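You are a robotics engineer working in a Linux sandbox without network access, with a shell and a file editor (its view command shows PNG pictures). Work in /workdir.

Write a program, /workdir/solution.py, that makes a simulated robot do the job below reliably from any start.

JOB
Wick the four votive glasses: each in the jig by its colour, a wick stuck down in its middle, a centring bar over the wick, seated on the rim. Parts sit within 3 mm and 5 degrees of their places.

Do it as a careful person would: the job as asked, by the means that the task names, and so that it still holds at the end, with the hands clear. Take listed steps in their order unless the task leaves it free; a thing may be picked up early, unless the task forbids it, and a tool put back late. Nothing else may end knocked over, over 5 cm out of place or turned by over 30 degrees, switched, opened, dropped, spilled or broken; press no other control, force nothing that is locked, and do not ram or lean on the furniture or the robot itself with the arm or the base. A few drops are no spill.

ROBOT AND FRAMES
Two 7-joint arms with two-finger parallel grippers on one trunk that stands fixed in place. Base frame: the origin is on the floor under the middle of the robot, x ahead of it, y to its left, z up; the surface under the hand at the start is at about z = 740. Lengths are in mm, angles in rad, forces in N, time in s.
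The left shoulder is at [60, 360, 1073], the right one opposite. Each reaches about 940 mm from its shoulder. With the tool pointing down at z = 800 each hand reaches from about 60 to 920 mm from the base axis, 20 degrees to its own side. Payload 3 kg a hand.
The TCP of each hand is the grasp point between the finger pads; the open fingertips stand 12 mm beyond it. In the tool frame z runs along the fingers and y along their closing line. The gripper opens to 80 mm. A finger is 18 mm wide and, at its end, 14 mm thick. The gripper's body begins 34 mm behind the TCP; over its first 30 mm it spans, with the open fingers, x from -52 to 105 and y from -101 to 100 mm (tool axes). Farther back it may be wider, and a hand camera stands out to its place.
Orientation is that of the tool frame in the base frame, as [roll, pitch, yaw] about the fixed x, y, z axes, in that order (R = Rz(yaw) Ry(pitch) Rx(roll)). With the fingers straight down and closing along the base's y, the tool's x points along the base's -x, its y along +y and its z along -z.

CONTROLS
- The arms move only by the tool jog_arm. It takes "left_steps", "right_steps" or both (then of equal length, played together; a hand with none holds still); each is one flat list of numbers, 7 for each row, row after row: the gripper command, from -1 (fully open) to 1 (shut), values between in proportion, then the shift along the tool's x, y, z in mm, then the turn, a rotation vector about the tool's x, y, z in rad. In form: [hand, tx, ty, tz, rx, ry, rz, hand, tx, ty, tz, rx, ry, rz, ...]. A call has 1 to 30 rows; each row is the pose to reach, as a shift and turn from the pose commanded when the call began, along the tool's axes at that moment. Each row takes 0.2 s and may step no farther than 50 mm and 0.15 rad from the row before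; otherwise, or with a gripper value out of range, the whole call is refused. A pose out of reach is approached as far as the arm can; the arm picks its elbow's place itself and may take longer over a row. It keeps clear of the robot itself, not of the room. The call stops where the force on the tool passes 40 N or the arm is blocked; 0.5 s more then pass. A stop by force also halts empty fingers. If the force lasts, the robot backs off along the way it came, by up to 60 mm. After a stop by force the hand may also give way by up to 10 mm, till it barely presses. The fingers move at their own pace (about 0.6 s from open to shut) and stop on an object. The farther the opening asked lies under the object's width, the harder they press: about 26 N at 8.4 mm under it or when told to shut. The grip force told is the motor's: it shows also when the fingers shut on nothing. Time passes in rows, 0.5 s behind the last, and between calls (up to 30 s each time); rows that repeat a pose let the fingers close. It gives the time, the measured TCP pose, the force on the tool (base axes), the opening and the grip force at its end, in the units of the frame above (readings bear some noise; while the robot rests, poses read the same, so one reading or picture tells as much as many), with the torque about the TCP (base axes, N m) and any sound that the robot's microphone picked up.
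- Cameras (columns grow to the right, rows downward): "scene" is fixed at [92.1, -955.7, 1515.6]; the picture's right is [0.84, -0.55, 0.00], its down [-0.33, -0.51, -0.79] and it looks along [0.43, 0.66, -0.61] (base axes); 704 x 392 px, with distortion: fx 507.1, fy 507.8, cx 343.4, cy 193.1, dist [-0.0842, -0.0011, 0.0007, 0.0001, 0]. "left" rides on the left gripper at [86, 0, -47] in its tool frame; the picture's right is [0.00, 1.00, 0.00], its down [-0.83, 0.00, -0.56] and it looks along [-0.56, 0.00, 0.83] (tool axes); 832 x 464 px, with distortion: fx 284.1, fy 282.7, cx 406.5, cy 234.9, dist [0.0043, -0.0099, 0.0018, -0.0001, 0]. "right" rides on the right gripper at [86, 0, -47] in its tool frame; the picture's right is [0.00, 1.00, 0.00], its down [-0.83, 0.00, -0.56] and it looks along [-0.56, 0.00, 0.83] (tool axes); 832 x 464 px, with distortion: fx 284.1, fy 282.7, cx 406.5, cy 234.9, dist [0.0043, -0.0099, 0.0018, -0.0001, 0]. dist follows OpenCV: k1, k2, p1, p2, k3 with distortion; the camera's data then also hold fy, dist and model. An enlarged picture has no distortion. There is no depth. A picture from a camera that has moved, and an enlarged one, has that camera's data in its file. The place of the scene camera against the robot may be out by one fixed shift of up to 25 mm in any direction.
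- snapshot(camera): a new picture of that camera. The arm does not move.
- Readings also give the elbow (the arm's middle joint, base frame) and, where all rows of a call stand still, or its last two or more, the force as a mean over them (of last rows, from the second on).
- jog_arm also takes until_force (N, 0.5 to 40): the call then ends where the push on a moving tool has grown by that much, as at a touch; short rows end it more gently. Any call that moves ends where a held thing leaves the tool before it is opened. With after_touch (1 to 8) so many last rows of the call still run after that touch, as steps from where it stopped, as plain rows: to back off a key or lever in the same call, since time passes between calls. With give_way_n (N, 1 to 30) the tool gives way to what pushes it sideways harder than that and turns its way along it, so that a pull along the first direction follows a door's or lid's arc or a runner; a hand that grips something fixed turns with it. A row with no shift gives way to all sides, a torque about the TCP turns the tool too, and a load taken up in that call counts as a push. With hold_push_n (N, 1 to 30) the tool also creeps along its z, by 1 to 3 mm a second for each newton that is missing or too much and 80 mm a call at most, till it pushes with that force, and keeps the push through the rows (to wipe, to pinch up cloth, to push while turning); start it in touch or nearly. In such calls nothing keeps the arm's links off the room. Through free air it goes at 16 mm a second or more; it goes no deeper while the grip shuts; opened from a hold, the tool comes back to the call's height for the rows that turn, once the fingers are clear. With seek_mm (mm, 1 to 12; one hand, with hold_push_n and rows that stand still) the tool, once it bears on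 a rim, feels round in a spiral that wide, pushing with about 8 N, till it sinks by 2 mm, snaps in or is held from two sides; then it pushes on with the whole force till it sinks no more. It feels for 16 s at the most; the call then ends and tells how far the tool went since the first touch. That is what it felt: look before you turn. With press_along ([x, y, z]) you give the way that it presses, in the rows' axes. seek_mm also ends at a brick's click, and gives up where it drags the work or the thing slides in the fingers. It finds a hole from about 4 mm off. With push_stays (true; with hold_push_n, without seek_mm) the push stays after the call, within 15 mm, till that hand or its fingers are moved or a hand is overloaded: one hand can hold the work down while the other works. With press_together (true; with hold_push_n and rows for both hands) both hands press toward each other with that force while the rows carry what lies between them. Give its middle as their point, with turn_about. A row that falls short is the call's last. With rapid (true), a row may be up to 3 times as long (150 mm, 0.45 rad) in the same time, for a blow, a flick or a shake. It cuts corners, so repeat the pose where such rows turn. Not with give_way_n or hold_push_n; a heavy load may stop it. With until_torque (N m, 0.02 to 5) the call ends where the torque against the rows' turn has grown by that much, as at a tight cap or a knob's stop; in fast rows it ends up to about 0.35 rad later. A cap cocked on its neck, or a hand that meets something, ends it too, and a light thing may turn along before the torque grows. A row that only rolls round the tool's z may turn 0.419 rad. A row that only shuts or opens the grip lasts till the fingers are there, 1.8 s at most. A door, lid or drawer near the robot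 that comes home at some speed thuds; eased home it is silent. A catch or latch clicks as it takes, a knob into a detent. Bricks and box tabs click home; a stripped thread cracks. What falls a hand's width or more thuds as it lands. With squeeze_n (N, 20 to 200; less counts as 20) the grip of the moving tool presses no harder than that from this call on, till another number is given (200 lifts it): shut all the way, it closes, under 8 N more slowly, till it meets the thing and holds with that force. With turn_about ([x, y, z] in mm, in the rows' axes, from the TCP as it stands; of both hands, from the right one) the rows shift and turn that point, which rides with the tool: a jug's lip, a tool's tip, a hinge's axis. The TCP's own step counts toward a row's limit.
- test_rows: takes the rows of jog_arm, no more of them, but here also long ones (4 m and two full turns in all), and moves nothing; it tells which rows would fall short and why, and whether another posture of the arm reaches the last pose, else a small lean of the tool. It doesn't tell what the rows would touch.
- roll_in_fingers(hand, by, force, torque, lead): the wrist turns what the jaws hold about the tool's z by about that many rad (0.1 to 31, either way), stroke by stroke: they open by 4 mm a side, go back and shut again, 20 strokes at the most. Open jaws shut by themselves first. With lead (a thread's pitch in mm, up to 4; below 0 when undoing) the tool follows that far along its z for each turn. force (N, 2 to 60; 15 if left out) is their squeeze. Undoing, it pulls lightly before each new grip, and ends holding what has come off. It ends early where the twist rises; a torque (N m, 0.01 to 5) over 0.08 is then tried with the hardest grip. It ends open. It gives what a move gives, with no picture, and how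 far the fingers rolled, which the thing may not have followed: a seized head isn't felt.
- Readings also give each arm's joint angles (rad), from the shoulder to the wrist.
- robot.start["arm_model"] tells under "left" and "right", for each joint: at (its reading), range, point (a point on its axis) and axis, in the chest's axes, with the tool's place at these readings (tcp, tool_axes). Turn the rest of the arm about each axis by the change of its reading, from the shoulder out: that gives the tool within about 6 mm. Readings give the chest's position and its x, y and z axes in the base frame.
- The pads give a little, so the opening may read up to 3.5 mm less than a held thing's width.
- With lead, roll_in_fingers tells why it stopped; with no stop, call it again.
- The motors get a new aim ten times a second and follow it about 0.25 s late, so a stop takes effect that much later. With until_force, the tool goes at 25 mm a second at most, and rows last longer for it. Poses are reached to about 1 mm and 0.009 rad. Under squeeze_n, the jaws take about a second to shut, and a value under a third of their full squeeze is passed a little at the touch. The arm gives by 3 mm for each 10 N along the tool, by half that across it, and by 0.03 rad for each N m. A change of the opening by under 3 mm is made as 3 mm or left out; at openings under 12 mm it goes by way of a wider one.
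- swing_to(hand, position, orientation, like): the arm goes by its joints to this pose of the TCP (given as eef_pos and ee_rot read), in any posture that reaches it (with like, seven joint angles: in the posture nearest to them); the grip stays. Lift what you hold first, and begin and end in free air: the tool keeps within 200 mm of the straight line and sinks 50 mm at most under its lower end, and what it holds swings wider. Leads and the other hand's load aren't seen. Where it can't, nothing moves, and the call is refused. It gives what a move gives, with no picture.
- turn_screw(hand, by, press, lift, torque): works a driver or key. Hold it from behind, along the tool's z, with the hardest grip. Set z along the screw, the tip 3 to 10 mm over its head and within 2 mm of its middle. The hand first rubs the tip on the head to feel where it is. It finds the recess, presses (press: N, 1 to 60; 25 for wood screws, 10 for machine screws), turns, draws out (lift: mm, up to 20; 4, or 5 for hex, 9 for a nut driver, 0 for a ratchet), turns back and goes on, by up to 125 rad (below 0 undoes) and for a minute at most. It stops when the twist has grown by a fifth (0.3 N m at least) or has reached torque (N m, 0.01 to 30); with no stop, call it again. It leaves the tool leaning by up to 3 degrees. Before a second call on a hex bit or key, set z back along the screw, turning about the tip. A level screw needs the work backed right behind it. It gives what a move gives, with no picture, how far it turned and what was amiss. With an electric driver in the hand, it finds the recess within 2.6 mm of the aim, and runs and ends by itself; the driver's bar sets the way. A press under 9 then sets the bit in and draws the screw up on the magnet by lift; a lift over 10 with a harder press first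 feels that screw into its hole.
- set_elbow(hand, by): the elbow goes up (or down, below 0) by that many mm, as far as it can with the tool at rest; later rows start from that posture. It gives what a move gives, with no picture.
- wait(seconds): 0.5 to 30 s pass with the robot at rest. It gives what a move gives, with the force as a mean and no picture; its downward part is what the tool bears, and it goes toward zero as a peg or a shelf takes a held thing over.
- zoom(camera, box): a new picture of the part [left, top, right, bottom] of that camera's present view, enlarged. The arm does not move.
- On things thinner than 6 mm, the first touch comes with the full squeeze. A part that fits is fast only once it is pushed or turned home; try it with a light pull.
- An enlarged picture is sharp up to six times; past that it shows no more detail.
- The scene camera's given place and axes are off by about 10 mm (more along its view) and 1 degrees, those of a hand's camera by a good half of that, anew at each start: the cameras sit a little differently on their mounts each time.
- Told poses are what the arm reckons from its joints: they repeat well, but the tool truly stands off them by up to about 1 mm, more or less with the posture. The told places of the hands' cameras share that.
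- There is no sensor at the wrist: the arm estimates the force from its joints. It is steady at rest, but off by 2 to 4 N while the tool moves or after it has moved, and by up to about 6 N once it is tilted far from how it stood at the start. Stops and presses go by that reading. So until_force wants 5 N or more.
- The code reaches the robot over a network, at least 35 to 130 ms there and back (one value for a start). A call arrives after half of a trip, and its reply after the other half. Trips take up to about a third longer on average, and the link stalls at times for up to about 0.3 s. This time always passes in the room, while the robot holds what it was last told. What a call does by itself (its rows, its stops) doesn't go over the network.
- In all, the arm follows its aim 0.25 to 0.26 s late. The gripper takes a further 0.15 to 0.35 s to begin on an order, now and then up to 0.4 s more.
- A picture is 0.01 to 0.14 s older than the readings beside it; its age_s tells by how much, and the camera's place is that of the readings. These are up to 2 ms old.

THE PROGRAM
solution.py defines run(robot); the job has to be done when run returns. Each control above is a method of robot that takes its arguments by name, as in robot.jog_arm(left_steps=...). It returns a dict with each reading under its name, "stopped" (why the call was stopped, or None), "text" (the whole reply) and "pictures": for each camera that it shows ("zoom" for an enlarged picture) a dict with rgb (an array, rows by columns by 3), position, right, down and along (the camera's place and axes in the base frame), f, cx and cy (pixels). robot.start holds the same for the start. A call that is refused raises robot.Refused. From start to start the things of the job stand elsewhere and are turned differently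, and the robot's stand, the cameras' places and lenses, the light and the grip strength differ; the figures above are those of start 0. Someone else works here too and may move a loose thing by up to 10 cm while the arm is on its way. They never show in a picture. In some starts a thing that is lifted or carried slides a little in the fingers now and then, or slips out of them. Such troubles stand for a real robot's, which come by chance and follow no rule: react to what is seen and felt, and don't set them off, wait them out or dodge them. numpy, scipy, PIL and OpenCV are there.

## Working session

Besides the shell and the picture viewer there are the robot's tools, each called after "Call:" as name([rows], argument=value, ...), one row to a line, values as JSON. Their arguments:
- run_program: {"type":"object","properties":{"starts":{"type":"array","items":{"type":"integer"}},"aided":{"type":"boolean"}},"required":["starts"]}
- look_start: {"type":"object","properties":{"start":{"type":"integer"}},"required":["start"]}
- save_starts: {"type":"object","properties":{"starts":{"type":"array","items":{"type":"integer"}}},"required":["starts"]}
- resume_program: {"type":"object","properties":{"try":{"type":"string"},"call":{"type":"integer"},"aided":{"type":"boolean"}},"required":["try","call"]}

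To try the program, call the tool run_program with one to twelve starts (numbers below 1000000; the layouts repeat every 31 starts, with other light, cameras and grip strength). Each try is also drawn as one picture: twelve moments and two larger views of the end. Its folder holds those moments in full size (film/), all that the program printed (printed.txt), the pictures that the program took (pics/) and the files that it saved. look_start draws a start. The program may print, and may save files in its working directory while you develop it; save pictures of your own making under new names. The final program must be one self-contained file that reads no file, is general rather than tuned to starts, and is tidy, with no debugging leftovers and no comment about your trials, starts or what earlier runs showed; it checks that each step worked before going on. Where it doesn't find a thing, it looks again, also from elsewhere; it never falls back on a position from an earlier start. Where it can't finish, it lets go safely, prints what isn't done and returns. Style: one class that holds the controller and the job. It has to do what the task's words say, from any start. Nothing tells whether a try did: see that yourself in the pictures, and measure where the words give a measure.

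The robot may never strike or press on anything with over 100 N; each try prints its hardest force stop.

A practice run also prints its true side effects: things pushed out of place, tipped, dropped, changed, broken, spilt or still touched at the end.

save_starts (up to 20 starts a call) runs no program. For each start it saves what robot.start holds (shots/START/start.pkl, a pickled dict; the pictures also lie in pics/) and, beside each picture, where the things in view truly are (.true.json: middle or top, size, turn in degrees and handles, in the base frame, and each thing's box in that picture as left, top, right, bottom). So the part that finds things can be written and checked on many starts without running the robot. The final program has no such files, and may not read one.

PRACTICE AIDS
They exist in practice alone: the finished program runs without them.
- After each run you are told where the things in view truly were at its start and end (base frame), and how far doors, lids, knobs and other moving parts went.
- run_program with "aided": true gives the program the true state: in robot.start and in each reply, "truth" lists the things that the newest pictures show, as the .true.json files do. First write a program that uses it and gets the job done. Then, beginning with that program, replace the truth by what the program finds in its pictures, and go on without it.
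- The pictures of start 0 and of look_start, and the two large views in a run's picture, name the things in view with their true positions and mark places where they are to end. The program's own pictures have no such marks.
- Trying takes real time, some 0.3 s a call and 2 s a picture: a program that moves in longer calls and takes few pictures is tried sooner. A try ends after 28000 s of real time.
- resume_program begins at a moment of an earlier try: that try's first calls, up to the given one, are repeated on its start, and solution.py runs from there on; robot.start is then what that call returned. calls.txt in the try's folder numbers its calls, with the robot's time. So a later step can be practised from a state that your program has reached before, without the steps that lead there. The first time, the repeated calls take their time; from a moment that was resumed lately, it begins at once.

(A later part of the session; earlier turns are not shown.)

```bash
cd /workdir; grep -A200 "DROP bar" runs/034_start456/log.txt | grep "DROP\|LANDED\|fit \|picked\|SETBACK\|set_aside" | sed 's/  */ /g' | cut -c1-175 | tail -52; for s in 450 453 455 458 459 460; do echo == $s; grep -h "LANDED\|fit search_jig.*sup 0.[5-9]\|fit sight wick.*sup 0.[0-4]\|sight_fallen" runs/034_start$s/log.txt | sed 's/  */ /g; s/x \[[^]]*\]//; s/tilt 0.0 yaw 0.0//; s/\.0//g' | cut -c1-150 | awk '!s[$1 $5 substr($0,length($0)-2)]++' | head -14; done
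```

```text
[181 285.0s r371] fit sight bar x [-10.82 -8.31 -0.05] p [ 499.89 -190.86 740. ] tilt 0.0 yaw -52.1 sup 0.35 ERR [-12.11 -9.86 -1. ] truetilt 90 dyaw -0.1
[181 285.0s r371] fit sight_fallen bar x [-5.57 -3.94 -7.08 -0.05] p [ 505.14 -186.49 732.92] tilt 0.0 yaw -52.0 sup 0.42 ERR [-6.86 -5.49 -8.08] truetilt 90 dyaw -0.0
[181 285.0s r372] fit sight_fallen bar x [ 1.5 1.42 0.01 -0.05] p [ 518.54 -176.24 748.01] tilt 90.0 yaw -52.3 sup 0.89 ERR [ 0.21 -0.13 -0.99] truetilt 90 dyaw -0.3
[181 285.0s r372] fit sight_fallen bar x [ 2.69 0.11 0.03 -0.05] p [ 513.4 -182.44 756.03] tilt 180.0 yaw -52.2 sup 0.41 ERR [ 1.4 -1.44 -0.97] truetilt 90 dyaw -0.2
[181 285.0s r372] fit sight_fallen bar x [-5.99 -2.41 -7.65 -0.05] p [ 498.41 -189.87 740.35] tilt 90.0 yaw -52.1 sup 0.38 ERR [-7.28 -3.95 -8.65] truetilt 90 dyaw -0.1
[182 288.8s r375] picked [ 510.91 -182.52 754.75 0.66 -0. -0. ] held [-9.76 0. 6.99] w 71.4
[182 288.8s r375] > set_aside right
[188 297.8s r386] SETBACK set_aside a bar could not be stood up at one go
[202 320.1s r413] fit sight bar x [ 1.89 -0.15 0. ] p [463.77 -81.57 740. ] tilt 0.0 yaw -0.0 sup 0.27 ERR [ 1.77 0.43 -1. ] truetilt 90 dyaw -0.0
[202 320.1s r414] fit sight_fallen bar x [-3.73 -1.46 -7.47 0.03] p [458.15 -82.88 732.53] tilt 0.0 yaw 1.8 sup 0.34 ERR [-3.85 -0.88 -8.47] truetilt 90 dyaw 1.8
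[202 320.1s r414] fit sight_fallen bar x [ 1.32 -1.14 0.01 -0. ] p [463.22 -74.56 748.01] tilt 90.0 yaw -0.1 sup 0.93 ERR [ 1.2 -0.56 -0.99] truetilt 90 dyaw -0.1
[202 320.1s r414] fit sight_fallen bar x [ 4.28 -1.14 -7.61 0.04] p [466.16 -82.56 748.39] tilt 180.0 yaw 2.2 sup 0.35 ERR [ 4.16 -0.56 -8.61] truetilt 90 dyaw 2.2
[202 320.1s r414] fit sight_fallen bar x [ 1.22 -4.93 0.15 0.01] p [463.13 -94.35 748.15] tilt 90.0 yaw 0.2 sup 0.66 ERR [ 1.1 -4.35 -0.85] truetilt 90 dyaw 0.2
[205 324.9s r420] fit sight bar x [-1.57 1.1 0. ] p [461.65 -73.46 748.01] tilt 90.0 yaw -0.0 sup 0.89 ERR [-0.35 0.54 -0.99] truetilt 90 dyaw -0.0
[206 327.4s r422] picked [461.52 -84.54 755.99 1.57 0.35 0. ] held [-7.86 -0. 11.09] w 71.4
[206 327.4s r422] > set_aside right
[215 340.9s r438] fit sight bar x [-0.57 -2.86 0. ] p [462.32 -96.59 740. ] tilt 0.0 yaw -180.0 sup 0.92 ERR [ 0.32 -0.59 0. ] truetilt 0 dyaw 0.0
[216 343.5s r439] picked [462.21 -96.4 757.5 0. -0. 0. ] held [-0.27 -0. 17.2 ] w 17.7
[216 343.5s r439] DROP bar 4 [ 526.25 -136.84 831.36]
[220 347.9s r445] LANDED [541.0, -144.0, 748.0] tilt 0; [621.0, -27.0, 814.0] tilt 0; [621.0, -111.0, 814.0] tilt 0; [652.0, -369.0, 748.0] tilt 0;
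[220 347.9s r445] SETBACK lay_bar dropped bar 3
[232 366.3s r469] fit sight bar x [0.21 0.4 0. ] p [ 651.84 -369.44 740. ] tilt 0.0 yaw 39.1 sup 0.86 ERR [-0.16 -0.44 0. ] truetilt 0 dyaw 0.1
[233 369.0s r472] picked [ 640.39 -378.38 757.41 0.68 0.22 -0. ] held [-10.43 -0. 19.79] w 17.7
[233 369.0s r472] > set_aside right
[244 388.4s r496] fit sight bar x [-0.27 -0.01 -0. ] p [ 502.37 -373.64 740. ] tilt 0.0 yaw 179.6 sup 0.91 ERR [ 0.37 -0.64 0. ] truetilt 0 dyaw -0.4
[245 391.0s r498] picked [ 502.65 -373.82 757.95 -0.01 -0.04 -0. ] held [-0.33 0. 18.1 ] w 17.7
[248 394.2s r504] fit sight_held bar x [ 0.25 -0.26 0.01 -0.01] p [ 619.66 -195.92 860.47] tilt 0.5 yaw -0.0 sup 0.96 ERR [-0.28 0.1 0.47] truetilt 0 dyaw -0.0
[248 394.2s r505] fit sight_held bar x [ 0.25 -0.26 0.01 -0.01] p [ 619.66 -195.92 860.47] tilt 0.5 yaw -0.0 sup 0.96 ERR [-0.28 0.1 0.47] truetilt 0 dyaw -0.0
[253 401.9s r517] fit sight_rim bridged x [0.16 0.19] p [ 620.35 -195.8 748. ] tilt 0.0 yaw 0.0 sup 0.92 
[253 401.9s r517] fit sight bar x [ 0.04 -0.03 0. ] p [ 620.4 -196.12 806. ] tilt 0.0 yaw -0.1 sup 0.89 ERR [ 0.4 -0.12 0. ] truetilt 0 dyaw -0.1
[255 405.0s r522] fit sight bar x [ 0.06 -0.31 -0. ] p [ 540.71 -145. 740. ] tilt 0.0 yaw -70.4 sup 0.83 ERR [-0.29 -1. 0. ] truetilt 0 dyaw -0.4
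[256 408.5s r524] picked [ 534.09 -147.55 756. 0.34 0.04 0. ] held [-6.35 0. 16.48] w 71.4
[256 408.5s r524] > set_aside right
[265 422.2s r538] fit sight bar x [-0.04 0.42 0. ] p [482.54 -53.08 740. ] tilt 0.0 yaw 179.8 sup 0.92 ERR [ 0.54 -0.08 0. ] truetilt 0 dyaw -0.2
[266 424.7s r539] picked [482.92 -53.24 757.6 -0. -0. -0. ] held [ 0.72 0. 17.4 ] w 17.7
[266 424.7s r539] DROP bar 4 [ 521.52 -116.65 834.6 ]
[270 429.6s r545] LANDED [494.0, -183.0, 748.0] tilt 180; [621.0, -27.0, 814.0] tilt 0; [621.0, -111.0, 814.0] tilt 0; [620.0, -196.0, 814.0] tilt 0;
[270 429.6s r545] SETBACK lay_bar dropped bar 4
[282 447.8s r564] fit sight bar x [-2.86 0.11 0.01] p [ 492.63 -184.49 740. ] tilt 0.0 yaw 20.2 sup 0.65 ERR [-1.37 -1.49 0. ] truetilt 180 dyaw 0.2
[283 450.2s r566] picked [ 492.73 -184.37 757.95 0.35 -0.04 -0. ] held [-0.63 -0. 18.09] w 17.7
[286 453.4s r572] fit sight_held bar x [ 0.14 0.66 -0.02 -0.62] p [ 620.1 -281.16 858.95] tilt 0.9 yaw -0.1 sup 0.62 ERR [-2.03 -1.14 -0.05] truetilt 180 dyaw 0.9
[286 453.4s r572] fit sight_held bar x [16.87 -2. 0.68 -0.21] p [ 593.67 -280.67 865.9 ] tilt 39.5 yaw -0.2 sup 0.28 ERR [-23.24 -0.68 5.07] truetilt 180 dyaw 0.8
[291 460.8s r583] fit sight_rim bridged x [ 0.39 -0.05] p [ 620.44 -279.74 748. ] tilt 0.0 yaw 0.0 sup 0.92 
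[291 460.8s r583] fit sight bar x [ 1.91 0.71 -0. ] p [ 622.29 -278.78 806. ] tilt 0.0 yaw -0.1 sup 0.78 ERR [ 0.29 -0.78 -4. ] truetilt 180 dyaw -0.1
[293 462.3s r585] fit sight_rim bridged x [ 0.22 -0.06] p [ 620.66 -279.8 748. ] tilt 0.0 yaw 0.0 sup 0.89 
[293 462.3s r585] fit sight bar x [ 0.24 -1.66 0.01] p [ 622.53 -280.44 806. ] tilt 0.0 yaw 0.4 sup 0.59 ERR [ 0.53 -2.44 -4. ] truetilt 180 dyaw 0.4
[293 462.3s r586] fit sight_rim bridged x [ 0.46 -0.01] p [ 620.81 -195.81 748. ] tilt 0.0 yaw 0.0 sup 0.90 
[293 462.3s r586] fit sight bar x [ 0.41 -0.11 -0. ] p [ 620.81 -196.24 806. ] tilt 0.0 yaw -0.3 sup 0.85 ERR [ 0.81 -0.24 0. ] truetilt 0 dyaw -0.3
[293 462.3s r586] fit sight_rim bridged x [ 0.44 -0. ] p [ 620.97 -111.68 748. ] tilt 0.0 yaw 0.0 sup 0.85 
[293 462.3s r586] fit sight bar x [0.46 0.31 0. ] p [ 621.99 -111.55 806. ] tilt 0.0 yaw -0.2 sup 0.87 ERR [ 0.99 -0.55 0. ] truetilt 0 dyaw -0.2
[293 462.3s r586] fit sight_rim bridged x [ 0.94 -0.05] p [621.24 -27.78 748. ] tilt 0.0 yaw 0.0 sup 0.73 
[293 462.3s r586] fit sight bar x [ 0.89 -0.29 -0. ] p [622.06 -27.94 806. ] tilt 0.0 yaw -0.1 sup 0.88 ERR [ 1.06 -0.94 0. ] truetilt 0 dyaw -0.1
== 450
[117 190.8s r235] LANDED [647, -354, 808] tilt 0; [707, -449, 790] tilt 0; [761, -450, 790] tilt 0; [815, -451, 790] tilt 0;
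[136 215.4s r271] fit search_jig upper  p [ 647.44 -353.53 754. ]  sup 0.69 ERR [ 0.44 0.47 -8. ] truetilt 0
[158 249.7s r312] LANDED [484, -83, 786] tilt 0; [715, -219, 746] tilt 95; [761, -450, 790] tilt 0; [815, -451, 790] tilt 0;
[238 370.7s r452] LANDED [484, -83, 786] tilt 0; [715, -219, 746] tilt 95; [483, -184, 786] tilt 0; [738, -370, 786] tilt 0;
[379 579.9s r671] LANDED [484, -83, 786] tilt 0; [715, -219, 746] tilt 95; [577, -279, 808] tilt 0; [482, -283, 786] tilt 0;
== 453
[144 236.3s r306] LANDED [622, -35, 800] tilt 0; [731, -392, 790] tilt 0; [784, -380, 790] tilt 0; [837, -368, 790] tilt 0;
[164 261.1s r339] fit search_jig upper  p [6195 -35.23 754. ]  sup 0.90 ERR [-2.95 -0.23 0. ] truetilt 0
[181 288.5s r368] LANDED [479, -32, 786] tilt 0; [723, -235, 746] tilt 95; [784, -380, 790] tilt 0; [837, -368, 790] tilt 0;
[262 403.9s r502] LANDED [479, -32, 786] tilt 0; [723, -235, 746] tilt 95; [482, -131, 786] tilt 0; [712, -224, 746] tilt 95;
[402 609.7s r733] LANDED [462, -212, 786] tilt 0; [723, -235, 746] tilt 95; [624, -284, 800] tilt 0; [712, -224, 746] tilt 95;
[421 633.3s r761] fit search_jig upper  p [ 620.74 -284.73 754. ]  sup 0.78 ERR [-3.26 -0.73 0. ] truetilt 0
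== 455
[143 227.4s r290] LANDED [657, -206, 808] tilt 0; [729, -334, 790] tilt 0; [783, -338, 790] tilt 0; [837, -341, 790] tilt 0;
[162 250.7s r319] fit search_jig upper  p [ 656.47 -206.52 754. ]  sup 0.72 ERR [-0.53 -0.52 -8. ] truetilt 0
[164 253.2s r323] fit sight wick  p [ 659.58 -204.89 762. ]  sup 0.45 ERR [2.58 1.11 0. ] truetilt 0
[164 253.2s r323] fit sight_fallen upper  p [ 656.77 -206.63 762. ]  sup 0.97 ERR [-0.23 -0.63 0. ] truetilt 0
[183 280.9s r355] LANDED [482, 16, 786] tilt 0; [718, -179, 746] tilt 95; [783, -338, 790] tilt 0; [837, -341, 790] tilt 0;
[212 320.5s r404] fit sight wick  p [ 565.51 -261.67 740. ]  sup 0.16 ERR [-152.49 -82.67 40. ] truetilt 95
[212 320.5s r404] fit sight_fallen upper  p [ 574.16 -262.33 740. ]  sup 0.24 ERR [-143.84 -83.33 40. ] truetilt 95
[293 435.1s r526] LANDED [482, 16, 786] tilt 0; [718, -179, 746] tilt 95; [483, -84, 786] tilt 0; [739, -251, 786] tilt 0;
[436 638.3s r748] LANDED [619, -225, 800] tilt 0; [718, -179, 746] tilt 95; [483, -84, 786] tilt 0; [483, -184, 786] tilt 0;
[455 662.1s r775] fit search_jig upper  p [ 618.2 -225.2 754. ]  sup 0.82 ERR [-0.8 -0.2 0. ] truetilt 0
== 458
[141 222.4s r278] LANDED [650, -202, 756] tilt 110; [658, -569, 790] tilt 0; [712, -566, 790] tilt 0; [766, -564, 790] tilt 0;
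[184 285.7s r354] fit sight wick  p [ 646.52 -728.65 740. ]  sup 0.16 ERR [ -65.48 -162.65 -4. ] truetilt 0
[184 285.7s r354] fit sight_fallen upper  p [ 655.45 -729.13 740. ]  sup -02 ERR [ -56.55 -163.13 -4. ] truetilt 0
[214 326.2s r405] fit sight wick  p [ 646.23 -729.29 740. ]  sup 0.19 ERR [ -65.77 -163.29 -4. ] truetilt 0
[214 326.2s r405] fit sight_fallen upper  p [ 655.64 -729.25 740. ]  sup -00 ERR [ -56.36 -163.25 -4. ] truetilt 0
[250 378.6s r462] LANDED [650, -202, 756] tilt 110; [583, -184, 786] tilt 0; [717, -332, 800] tilt 0; [766, -564, 790] tilt 0;
[269 401.8s r489] fit search_jig upper  p [ 718.16 -333.86 754. ]  sup 0.88 ERR [ 1.16 -1.86 0. ] truetilt 0
[290 434.1s r522] LANDED [650, -202, 756] tilt 110; [583, -184, 786] tilt 0; [522, -344, 786] tilt 0; [583, -284, 786] tilt 0;
[314 469.8s r558] fit sight wick  p [ 722.44 -479.8 740. ]  sup 0.21 ERR [ 139.44 -195.8 0. ] truetilt 0
[314 469.8s r558] fit sight_fallen upper  p [ 728. -478.26 740. ]  sup 0.45 ERR [ 145. -194.26 0. ] truetilt 0
[409 600.5s r708] LANDED [650, -202, 756] tilt 110; [583, -184, 786] tilt 0; [684, -414, 808] tilt 0; [583, -284, 786] tilt 0;
[428 623.2s r736] fit search_jig upper  p [ 684.99 -416.31 754. ]  sup 0.66 ERR [ 0.99 -2.31 -8. ] truetilt 0
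== 459
[109 164.8s r205] LANDED [551, -138, 756] tilt 110; [615, -410, 790] tilt 0; [668, -419, 790] tilt 0; [721, -428, 790] tilt 0;
[189 281.9s r345] LANDED [551, -138, 756] tilt 110; [482, -31, 786] tilt 0; [615, -102, 800] tilt 0; [721, -428, 790] tilt 0;
[208 305.7s r379] fit search_jig upper  p [ 613.74 -101.45 754. ]  sup 0.78 ERR [-1.26 0.55 0. ] truetilt 0
[266 394.7s r474] LANDED [551, -138, 756] tilt 110; [482, -31, 786] tilt 0; [481, -132, 786] tilt 0; [623, -196, 800] tilt 0;
[285 418.2s r500] fit search_jig upper  p [ 621.89 -195.56 754. ]  sup 0.86 ERR [-1.11 0.44 0. ] truetilt 0
[388 569.2s r663] LANDED [551, -138, 756] tilt 110; [482, -31, 786] tilt 0; [627, -286, 800] tilt 0; [482, -232, 786] tilt 0;
[407 592.9s r693] fit search_jig upper  p [ 625.7 -285.62 754. ]  sup 0.79 ERR [-1.3 0.38 0. ] truetilt 0
== 460
[144 235.4s r302] LANDED [619, -432, 800] tilt 0; [654, -573, 790] tilt 0; [708, -573, 790] tilt 0; [762, -573, 790] tilt 0;
[163 259.7s r332] fit search_jig upper  p [ 619.65 -432.22 754. ]  sup 0.82 ERR [ 0.65 -0.22 0. ] truetilt 0
[184 295.9s r376] LANDED [619, -432, 800] tilt 0; [483, -184, 786] tilt 0; [709, -419, 769] tilt 64; [761, -573, 790] tilt 0;
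[326 507.2s r603] LANDED [619, -432, 800] tilt 0; [598, -316, 808] tilt 0; [709, -419, 769] tilt 64; [482, -284, 786] tilt 0;
[345 531.1s r631] fit search_jig upper  p [ 597.97 -315.94 754. ]  sup 0.62 ERR [-03 06 -8. ] truetilt 0
[408 626.2s r747] LANDED [481, -443, 786] tilt 0; [598, -316, 808] tilt 0; [709, -419, 769] tilt 64; [482, -344, 786] tilt 0;
```

```bash
cd /workdir; ls; wc -l src/*.py; cat build.sh
```

```text
build.sh
dev
pics
runs
shots
solution.py
src
start0
  159 src/dbg.py
  429 src/p1.py
  225 src/p2.py
  180 src/p3.py
  815 src/p4.py
 1808 total
#!/bin/bash
cd /workdir; cat src/p1.py src/p2.py src/p3.py src/p4.py > solution.py
[ "$1" = final ] || cat src/dbg.py >> solution.py
python3 -c "import solution"
```

```bash
cd /workdir; cat src/p1*.py
```

```text
"""Wick four votive glasses: glasses into the jig, then the wicks, then the centring bars.

Lengths are in mm and angles in rad. A hand's pose is [x, y, z, yaw, lean, tilt]: with the
angles at zero the fingers point down and close along the base's y; lean turns them about
their closing line, away from the hand camera, and tilt takes that line out of level. A thing
has a frame (R, p) in the middle of its underside, with z up when it stands.
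"""
import itertools
from types import SimpleNamespace as Record

import cv2
import numpy as np
from scipy.optimize import least_squares, linear_sum_assignment
from scipy.spatial.transform import Rotation

HANDS = ("left", "right")
UP = np.array([0.0, 0.0, 1.0])
TABLE_Z = 740.0
WORK_CENTRE, WORK_HALF = (650.0, -230.0), (370.0, 690.0)

JIG_HALF, JIG_HEIGHT = (49.0, 168.0), 22.0
POCKET_X, POCKET_YS, POCKET_FLOOR = 8.0, (-126.0, -42.0, 42.0, 126.0), 8.0
DOT_X, DOT_RADIUS = -36.0, 8.4
GLASS_RADIUS, GLASS_BORE, GLASS_HEIGHT, GLASS_FLOOR, GLASS_HEEL = 27.0, 24.0, 62.0, 6.0, 3.0
WICK_RADIUS, WICK_HEIGHT, TAB_RADIUS, TAB_HEIGHT = 1.3, 92.0, 10.0, 1.5
BAR_HALF, BAR_HEIGHT, BAR_BOSS = (36.0, 9.0), 16.0, 4.0
SLOT_HALF, FUNNEL_HALF = (6.0, 2.5), (10.0, 5.5)
BOARD_HALF, BOARD_HEIGHT, WICK_PITCH = (110.0, 35.0), 4.0, 54.0
LEAFLET_HALF, LEAFLET_LENGTH, LEAFLET_LEAN, LEAFLET_DEPTH = 210.0, 302.0, 0.51, 195.0

# Tints: log(red / green) and log(blue / green), less those of the table.
TINTS = {"yellow": (0.24, -0.51), "blue": (-0.13, 0.29),
         "pink": (0.36, 0.11), "green": (-0.22, -0.15)}

CAMERA_AT = np.array([86.0, 0.0, -47.5])
CAMERA_AXES = np.array([[0.0, 1.0, 0.0], [-0.8268, 0.0, -0.5625], [-0.5625, 0.0, 0.8268]]).T
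FULL_OPENING = 80.0
PAD_AT = np.array([0.0, 0.0, 3.0])

STAGES = ("glass in the jig", "wick stuck down", "bar on the rim")
WICK_PRESS, BAR_PRESS = 13.0, 11.0
ROWS_PER_CALL = 9
ALL_YAWS = np.radians(np.arange(-270, 271, 10.0))
LEAN_RANGES = {"glass": (-1.05, 0.79), "wick": (-1.05, 0.79), "bar": (-0.79, 0.48)}
SAFE_TILT = 0.45  # A glass or bar that is let go at this tilt falls back on its underside.

HOME = {"left": (390, 370, 1060, 0, 0, 0), "right": (390, -500, 1060, 0, 0, 0)}
LOOKOUTS = {"left": [(410, 90, 1080, 0, 0, 0), (610, 110, 1040, 0, 0, 0)],
            "right": [(450, -260, 1090, 0, 0, 0), (620, -540, 1035, 0, -0.15, 0),
                      (440, -560, 1035, 0, -0.15, 0)]}


# ---------------------------------------------------------------- geometry

def unit(v):
    return v / (np.linalg.norm(v, axis=-1, keepdims=True) + 1e-9)


def wrap(angle, period=2 * np.pi):
    return (angle + period / 2) % period - period / 2


def turn(axis, angles):
    """Rotation matrices about one axis."""
    return Rotation.from_rotvec(np.multiply.outer(angles, axis)).as_matrix()


def bearing(v):
    return np.arctan2(v[..., 1], v[..., 0])


def heading(R):
    return bearing(R[:, 0])


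def upright(thing):
    return thing.R[2, 2] > np.cos(0.09)


def tool_axes(poses):
    """The tool's orientation for one pose or many."""
    angles = np.asarray(poses)[..., [3, 5, 4]] * (1, 1, -1)
    return Rotation.from_euler("ZXY", angles).as_matrix() * (-1, 1, -1)


def tool_angles(R):
    return Rotation.from_matrix(R * (-1, 1, -1)).as_euler("ZXY")[[0, 2, 1]] * (1, -1, 1)


def raised(pose, by):
    return pose + np.multiply.outer(by, [0, 0, 1, 0, 0, 0])


def grid(*axes):
    return np.stack(np.meshgrid(*axes, indexing="ij"), -1)


# ---------------------------------------------------------------- outlines
# An outline lists a thing's visible edges as rows of [point, tangent] in its own frame,
# for a camera at `eye` in that frame.

def circle(x, y, z, radius, count):
    a = np.linspace(0, 2 * np.pi, count, endpoint=False)
    return np.c_[x + radius * np.cos(a), y + radius * np.sin(a), z + 0 * a,
                 -np.sin(a), np.cos(a), 0 * a]


def line(start, end, count):
    along = np.subtract(end, start)
    points = start + np.outer((np.arange(count) + 1) / (count + 1), along)
    return np.c_[points, np.tile(unit(along), (count, 1))]


def rectangle(half, z, counts):
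    x, y = half
    return np.vstack([line((-x, k * y, z), (x, k * y, z), counts[0]) for k in (-1, 1)]
                     + [line((k * x, -y, z), (k * x, y, z), counts[1]) for k in (-1, 1)])


def flanks(eye, radius, low, high, count):
    """The two silhouette lines of an upright cylinder."""
    distance = np.hypot(eye[0], eye[1])
    if distance < radius + 15:
        return np.empty((0, 6))
    angles = np.arctan2(eye[1], eye[0]) + np.array([-1, 1]) * np.arccos(radius / distance)
    return np.vstack([line((x, y, low), (x, y, high), count)
                      for x, y in radius * np.c_[np.cos(angles), np.sin(angles)]])


def rim_outline(eye):
    return np.vstack([circle(0, 0, GLASS_HEIGHT, r, 48) for r in (GLASS_RADIUS, GLASS_BORE)])


def bridged_rim_outline(eye):
    rim = rim_outline(eye)
    return rim[np.abs(rim[:, 1]) > BAR_HALF[1] + 3]


def glass_outline(eye):
    def near_side(edge):
        return edge[((eye[:2] - edge[:, :2]) * edge[:, :2]).sum(1) > 0]
    foot, lip = (circle(0, 0, z, GLASS_RADIUS, 48) for z in (GLASS_HEEL, GLASS_HEIGHT))
    return np.vstack([rim_outline(eye) if eye[2] > GLASS_HEIGHT + 8 else near_side(lip),
                      foot if eye[2] < 0 else near_side(foot),
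                      flanks(eye, GLASS_RADIUS, 0, GLASS_HEIGHT, 12)])


def tab_outline(eye):
    return circle(0, 0, TAB_HEIGHT, TAB_RADIUS, 40)


def wick_outline(eye):
    return np.vstack([tab_outline(eye), flanks(eye, WICK_RADIUS, 6, WICK_HEIGHT, 16)])


def pinched_wick_outline(eye):
    """A wick looks narrower between the fingers."""
    across = unit(np.cross(UP, eye))
    narrow = np.eye(3) - 0.12 * np.outer(across, across)
    return (wick_outline(eye).reshape(-1, 3) @ narrow).reshape(-1, 6)


def wick_end_outline(eye):
    return np.vstack([circle(0, 0, WICK_HEIGHT, WICK_RADIUS, 16),
                      flanks(eye, WICK_RADIUS, WICK_HEIGHT - 14, WICK_HEIGHT, 10)])


def upper_wick_outline(eye):
    """The part of a wick that shows above the glasses."""
    return np.vstack([circle(0, 0, WICK_HEIGHT, WICK_RADIUS, 6),
                      flanks(eye, WICK_RADIUS, GLASS_HEIGHT - GLASS_FLOOR, WICK_HEIGHT, 16)])


def bar_outline(eye):
    def near_side(edge):
        outward = np.sign(edge[:, :2]) * np.abs(edge[:, [4, 3]])
        return edge[(unit(eye - edge[:, :3])[:, :2] * outward).sum(1) > 0.1]
    upper, lower = rectangle(BAR_HALF, BAR_HEIGHT, (20, 8)), rectangle(BAR_HALF, BAR_BOSS, (20, 6))
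    lower[np.abs(lower[:, 0]) < 19, 2] = 0
    if eye[2] > BAR_HEIGHT + 20:
        return np.vstack([upper, near_side(lower), rectangle(SLOT_HALF, BAR_HEIGHT, (8, 5))])
    if eye[2] < -20:
        return np.vstack([lower, near_side(upper), rectangle(FUNNEL_HALF, 0, (8, 5))])
    x, y = BAR_HALF * np.sign(eye[:2])
    ends = [line((k * x, y, BAR_BOSS), (k * x, y, BAR_HEIGHT), 8) for k in (-1, 1)]
    return np.vstack([near_side(upper), near_side(lower), *ends])


def jig_outline(eye):
    return np.vstack([rectangle(JIG_HALF, JIG_HEIGHT, (44, 16))]
                     + [circle(DOT_X, y, JIG_HEIGHT, DOT_RADIUS, 24) for y in POCKET_YS])


def leaflet_outline(eye):
    """The card's border and ruled panels; its frame is in the middle of its lower edge."""
    def at(y, t):
        return t * np.sin(LEAFLET_LEAN), y, 2 + t * np.cos(LEAFLET_LEAN)
    return np.vstack([line(at(-LEAFLET_HALF, t), at(LEAFLET_HALF, t), 20) for t in (0, 140)]
                     + [line(at(y, 0), at(y, 270), 10)
                        for y in (-LEAFLET_HALF, -67.3, 67.3, LEAFLET_HALF)])


# ---------------------------------------------------------------- camera
# A view is a picture with the tool's frame (R, p) and the record of its camera. The
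# camera's `mount` is its shift and turn away from the nominal place on the hand.

def tool_frame_of(picture):
    axes = np.array([picture["right"], picture["down"], picture["along"]]).T
    R = Rotation.from_matrix(axes @ CAMERA_AXES.T).as_matrix()
    return R, np.asarray(picture["position"]) - R @ CAMERA_AT


def make_view(picture, camera, opening):
    R, p = tool_frame_of(picture)
    image = cv2.GaussianBlur(np.asarray(picture["rgb"], np.float32), (0, 0), 0.8)
    view = Record(R=R, p=p + camera.offset, camera=camera, image=image, blurred={},
                  focal=np.array([picture["f"], picture.get("fy", picture["f"])]),
                  centre=np.array([picture["cx"], picture["cy"]]),
                  distortion=picture.get("dist", np.zeros(5)))
    log = np.log(image + 8)
    view.colour = np.dstack([log[..., 0] - log[..., 1], log[..., 2] - log[..., 1], log[..., 1]])

    # Edge directions as doubled angles, of a length that saturates for clear edges.
    gx, gy = (cv2.Sobel(image, cv2.CV_32F, *d, scale=1 / 8) for d in ((1, 0), (0, 1)))
    xx, yy, xy = (gx * gx).sum(2), (gy * gy).sum(2), (gx * gy).sum(2)
    grain = max(3.0, 5 * float(np.median((xx + yy)[::4, ::4])))
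    view.edges = np.dstack([xx - yy, 2 * xy]) / (xx + yy + grain)[..., None]
    view.faint = np.sqrt(grain)

    view.clear = np.zeros(image.shape[:2], np.float32)
    view.clear[4:-4, 4:-4] = 1
    sections = [(13, -0.3, 15), (-7, -0.3, 15), (-24, 7, 25), (-36, 7, 25)]
    for side, part in itertools.product((-1, 1), zip(sections, sections[1:])):
        corners = [(x, side * (opening / 2 + y), z)
                   for z, *ys in part for y in ys for x in (-10.5, 10.5)]
        pixels = project(view, view.p + np.array(corners) @ R.T)
        cv2.fillConvexPoly(view.clear, cv2.convexHull(pixels.astype(np.int32)), 0)
    view.edges *= view.clear[..., None]
    return view


def eye_of(view):
    return view.p + view.R @ (CAMERA_AT + view.camera.mount[:3])


def project(view, points):
    axes = view.R @ CAMERA_AXES @ Rotation.from_rotvec(view.camera.mount[3:]).as_matrix()
    q = (points - eye_of(view)) @ axes
    depth = np.maximum(q[..., 2], 1.0)
    x, y = np.clip(q[..., 0] / depth, -9, 9), np.clip(q[..., 1] / depth, -9, 9)
    if np.any(view.distortion):
        k1, k2, p1, p2, k3 = view.distortion
        r = np.minimum(x * x + y * y, 4.0)
        gain = 1 + r * (k1 + r * (k2 + r * k3))
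        x, y = (x * gain + 2 * p1 * x * y + p2 * (r + 2 * x * x),
                y * gain + 2 * p2 * x * y + p1 * (r + 2 * y * y))
    return np.stack([x, y], -1) * view.focal + view.centre


def sample(layer, pixels):
    """A picture layer's values at a two-dimensional array of pixels; zero outside it."""
    return cv2.remap(layer, pixels.astype(np.float32), None, cv2.INTER_LINEAR)


def level_grid(centre, half, step, z):
    xs, ys = (c + np.arange(-h, h + step / 2, step) for c, h in zip(centre, half))
    return grid(xs, ys, [z])[:, :, 0]


def colours_at(view, points):
    """Tints and log brightness against the table's, and whether the points are in sight."""
    pixels = project(view, points)
    seen = sample(view.clear, pixels)
    return (sample(view.colour, pixels) - view.camera.table) * seen[..., None], seen


def table_colour(view):
    pixels = project(view, level_grid(WORK_CENTRE, (200, 450), 5, TABLE_Z))
    return np.median(sample(view.colour, pixels)[sample(view.clear, pixels) > 0.9], axis=0)


def ramp(value, low, high):
    return np.clip((value - low) / (high - low), 0, 1).astype(np.float32)


def likeness(colours, tint):
    """From 0 to 1: how well colours match a tint, which glare may have paled."""
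    length = np.linalg.norm(tint)
    along = colours[..., :2] @ np.array(tint) / length
    across = np.abs(colours[..., :2] @ np.array([-tint[1], tint[0]])) / length
    return (ramp(along, 0.2 * length, 0.5 * length)
            * ramp(np.arctan2(across, along), 0.55, 0.3))


def peaks(score, least, spacing, most):
    """Indices of the highest peaks of a map, at least `spacing` cells from each other."""
    score, found = score.astype(np.float32), []
    while len(found) < most and score.max() > least:
        i, j = np.unravel_index(score.argmax(), score.shape)
        found.append((i, j))
        cv2.circle(score, (int(j), int(i)), spacing, -1.0, -1)
    return found


def mean_over(layer, mask):
    return cv2.filter2D(layer, -1, (mask / mask.sum()).astype(np.float32),
                        borderType=cv2.BORDER_CONSTANT)


# ---------------------------------------------------------------- fitting outlines

def image_outline(view, outline, R, p):
    """Pixels and edge normals of an outline, for one frame or many."""
    R = np.swapaxes(R, -1, -2)
    points = outline[:, :3] @ R + p[..., None, :]
    pixels = project(view, points)
    along = unit(project(view, points + 0.2 * outline[:, 3:] @ R) - pixels)
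    return pixels, along[..., ::-1] * (1, -1)


def agreement(view, outline, R, p, blur):
    """For many frames: how well each outline point lies along an edge, and if it is in sight."""
    blur = round(min(max(blur, 0.5), 8.0) * 2) / 2
    if blur not in view.blurred:
        view.blurred[blur] = cv2.GaussianBlur(view.edges, (0, 0), blur)
    pixels, n = image_outline(view, outline, R, p)
    field = sample(view.blurred[blur], pixels)
    return (field[..., 0] * (n[..., 0] ** 2 - n[..., 1] ** 2)
            + field[..., 1] * 2 * n[..., 0] * n[..., 1]), sample(view.clear, pixels)


def mean_in_sight(scores, seen):
    return scores.sum(1) / np.maximum(seen.sum(1), 0.5 * seen.shape[1])


def nearest_edges(view, outline, R, p, reach):
    """The outline's points that have an edge within `reach` pixels, with edge and normal."""
    pixels, normals = image_outline(view, outline, R, p)
    steps = np.arange(-reach - 1, reach + 1.01, 0.5)
    across = pixels[:, None] + steps[:, None] * normals[:, None]
    along = (normals[:, ::-1] * (1, -1))[:, None]
    profile = sum(sample(view.image, across + k * along) for k in (-1.3, 0, 1.3)) / 3
    slope = np.linalg.norm(profile[:, 2:] - profile[:, :-2], axis=2)
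    before, here, after = slope[:, :-2], slope[:, 1:-1], slope[:, 2:]
    strength = here * ((here > before) & (here >= after) & (here > view.faint))
    best = (np.sqrt(strength) * np.exp(-(steps[2:-2] / reach) ** 2)).argmax(1)
    at = np.arange(len(best)), best
    bend = np.minimum(before[at] - 2 * here[at] + after[at], -1e-6)
    shift = steps[2:-2][best] + 0.25 * (before[at] - after[at]) / bend
    good = (strength[at] > 0) & (sample(view.clear, across).min(1) > 0.9)
    return outline[good, :3], (pixels + shift[:, None] * normals)[good], normals[good]


def scale_at(view, point):
    """Pixels to the mm at a point."""
    return view.focal[0] / np.linalg.norm(point - eye_of(view))


def outline_in(view, shape, R, p):
    return shape((eye_of(view) - p) @ R)


def refine(views, shape, frame, x, spread, reaches):
    """Least-squares fit of an outline to the edges near it; `frame` maps x to (R, p)."""
    for reach in reaches:
        R, p = frame(x)
        found = [nearest_edges(v, outline_in(v, shape, R, p), R, p, reach) for v in views]

        def misses(y):
            R, p = frame(y)
            return np.concatenate([((project(v, points @ R.T + p) - edges) * normals).sum(1)
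                                   for v, (points, edges, normals) in zip(views, found)]
                                  + [y / spread])
        x = least_squares(misses, x, loss="cauchy", f_scale=reach / 4, x_scale=spread,
                          max_nfev=15).x
    return x


def support(views, shape, R, p):
    """From 0 to 1: how much of an outline the pictures bear out."""
    parts = [agreement(v, outline_in(v, shape, R, p), R[None], p[None], 0.5) for v in views]
    return mean_in_sight(*(np.hstack(part) for part in zip(*parts)))[0]


def best_trial(views, shape, frame, spans, steps):
    """Of a grid of x within `spans`, the one at which an outline fits best, and its score."""
    trials = grid(*[np.arange(-round(s / d), round(s / d) + 1) * d
                    for s, d in zip(spans, steps)]).reshape(-1, len(spans))
    R, p = frame(np.zeros(len(spans)))
    score = -0.03 * ((trials / spans) ** 2).mean(1)
    for view in views:
        outline, blur = outline_in(view, shape, R, p), 0.5 * steps[0] * scale_at(view, p)
        for i in range(0, len(trials), 2000):
            chunk = slice(i, i + 2000)
            score[chunk] += mean_in_sight(*agreement(view, outline, *frame(trials[chunk]), blur))
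    return trials[score.argmax()], score.max()


def fit(views, shape, frame, spans, steps):
    """Search x within `spans` for the frame in which an outline fits best, then refine it."""
    x, _ = best_trial(views, shape, frame, spans, steps)
    reach = np.clip(1.2 * steps[0] * max(scale_at(v, frame(x)[1]) for v in views), 2.5, 7)
    x = refine(views, shape, frame, x, np.array(spans, float), (reach, 2.5, 2))
    R, p = frame(x)
    return Record(R=R, p=p, x=x, support=support(views, shape, R, p))


def sliding(p, R=np.eye(3)):
    """Frames of a thing on a level surface, by x = [shift in x and y] and, if given, its turn."""
    def frame(x):
        angle = x[..., 2] if x.shape[-1] > 2 else 0 * x[..., 0]
        return turn(UP, angle) @ R, p + x[..., :2] @ np.eye(3)[:2]
    return frame


def rolling(middle, yaw, roll):
    """Frames of a bar rolled about its length, by x = [shift of its middle, its turn]."""
    def frame(x):
        R = turn(UP, yaw + x[..., 3]) @ turn((1, 0, 0), roll)
        return R, middle + x[..., :3] - R[..., 2] * BAR_HEIGHT / 2
    return frame


def tumbling(middle, R):
    """Frames of a glass, by x = [shift of its middle, turn about its own x and y]."""
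    def frame(x):
        turned = R @ Rotation.from_rotvec(x[..., 3:] @ np.eye(3)[:2]).as_matrix()
        return turned, middle + x[..., :3] - turned[..., 2] * GLASS_HEIGHT / 2
    return frame
```

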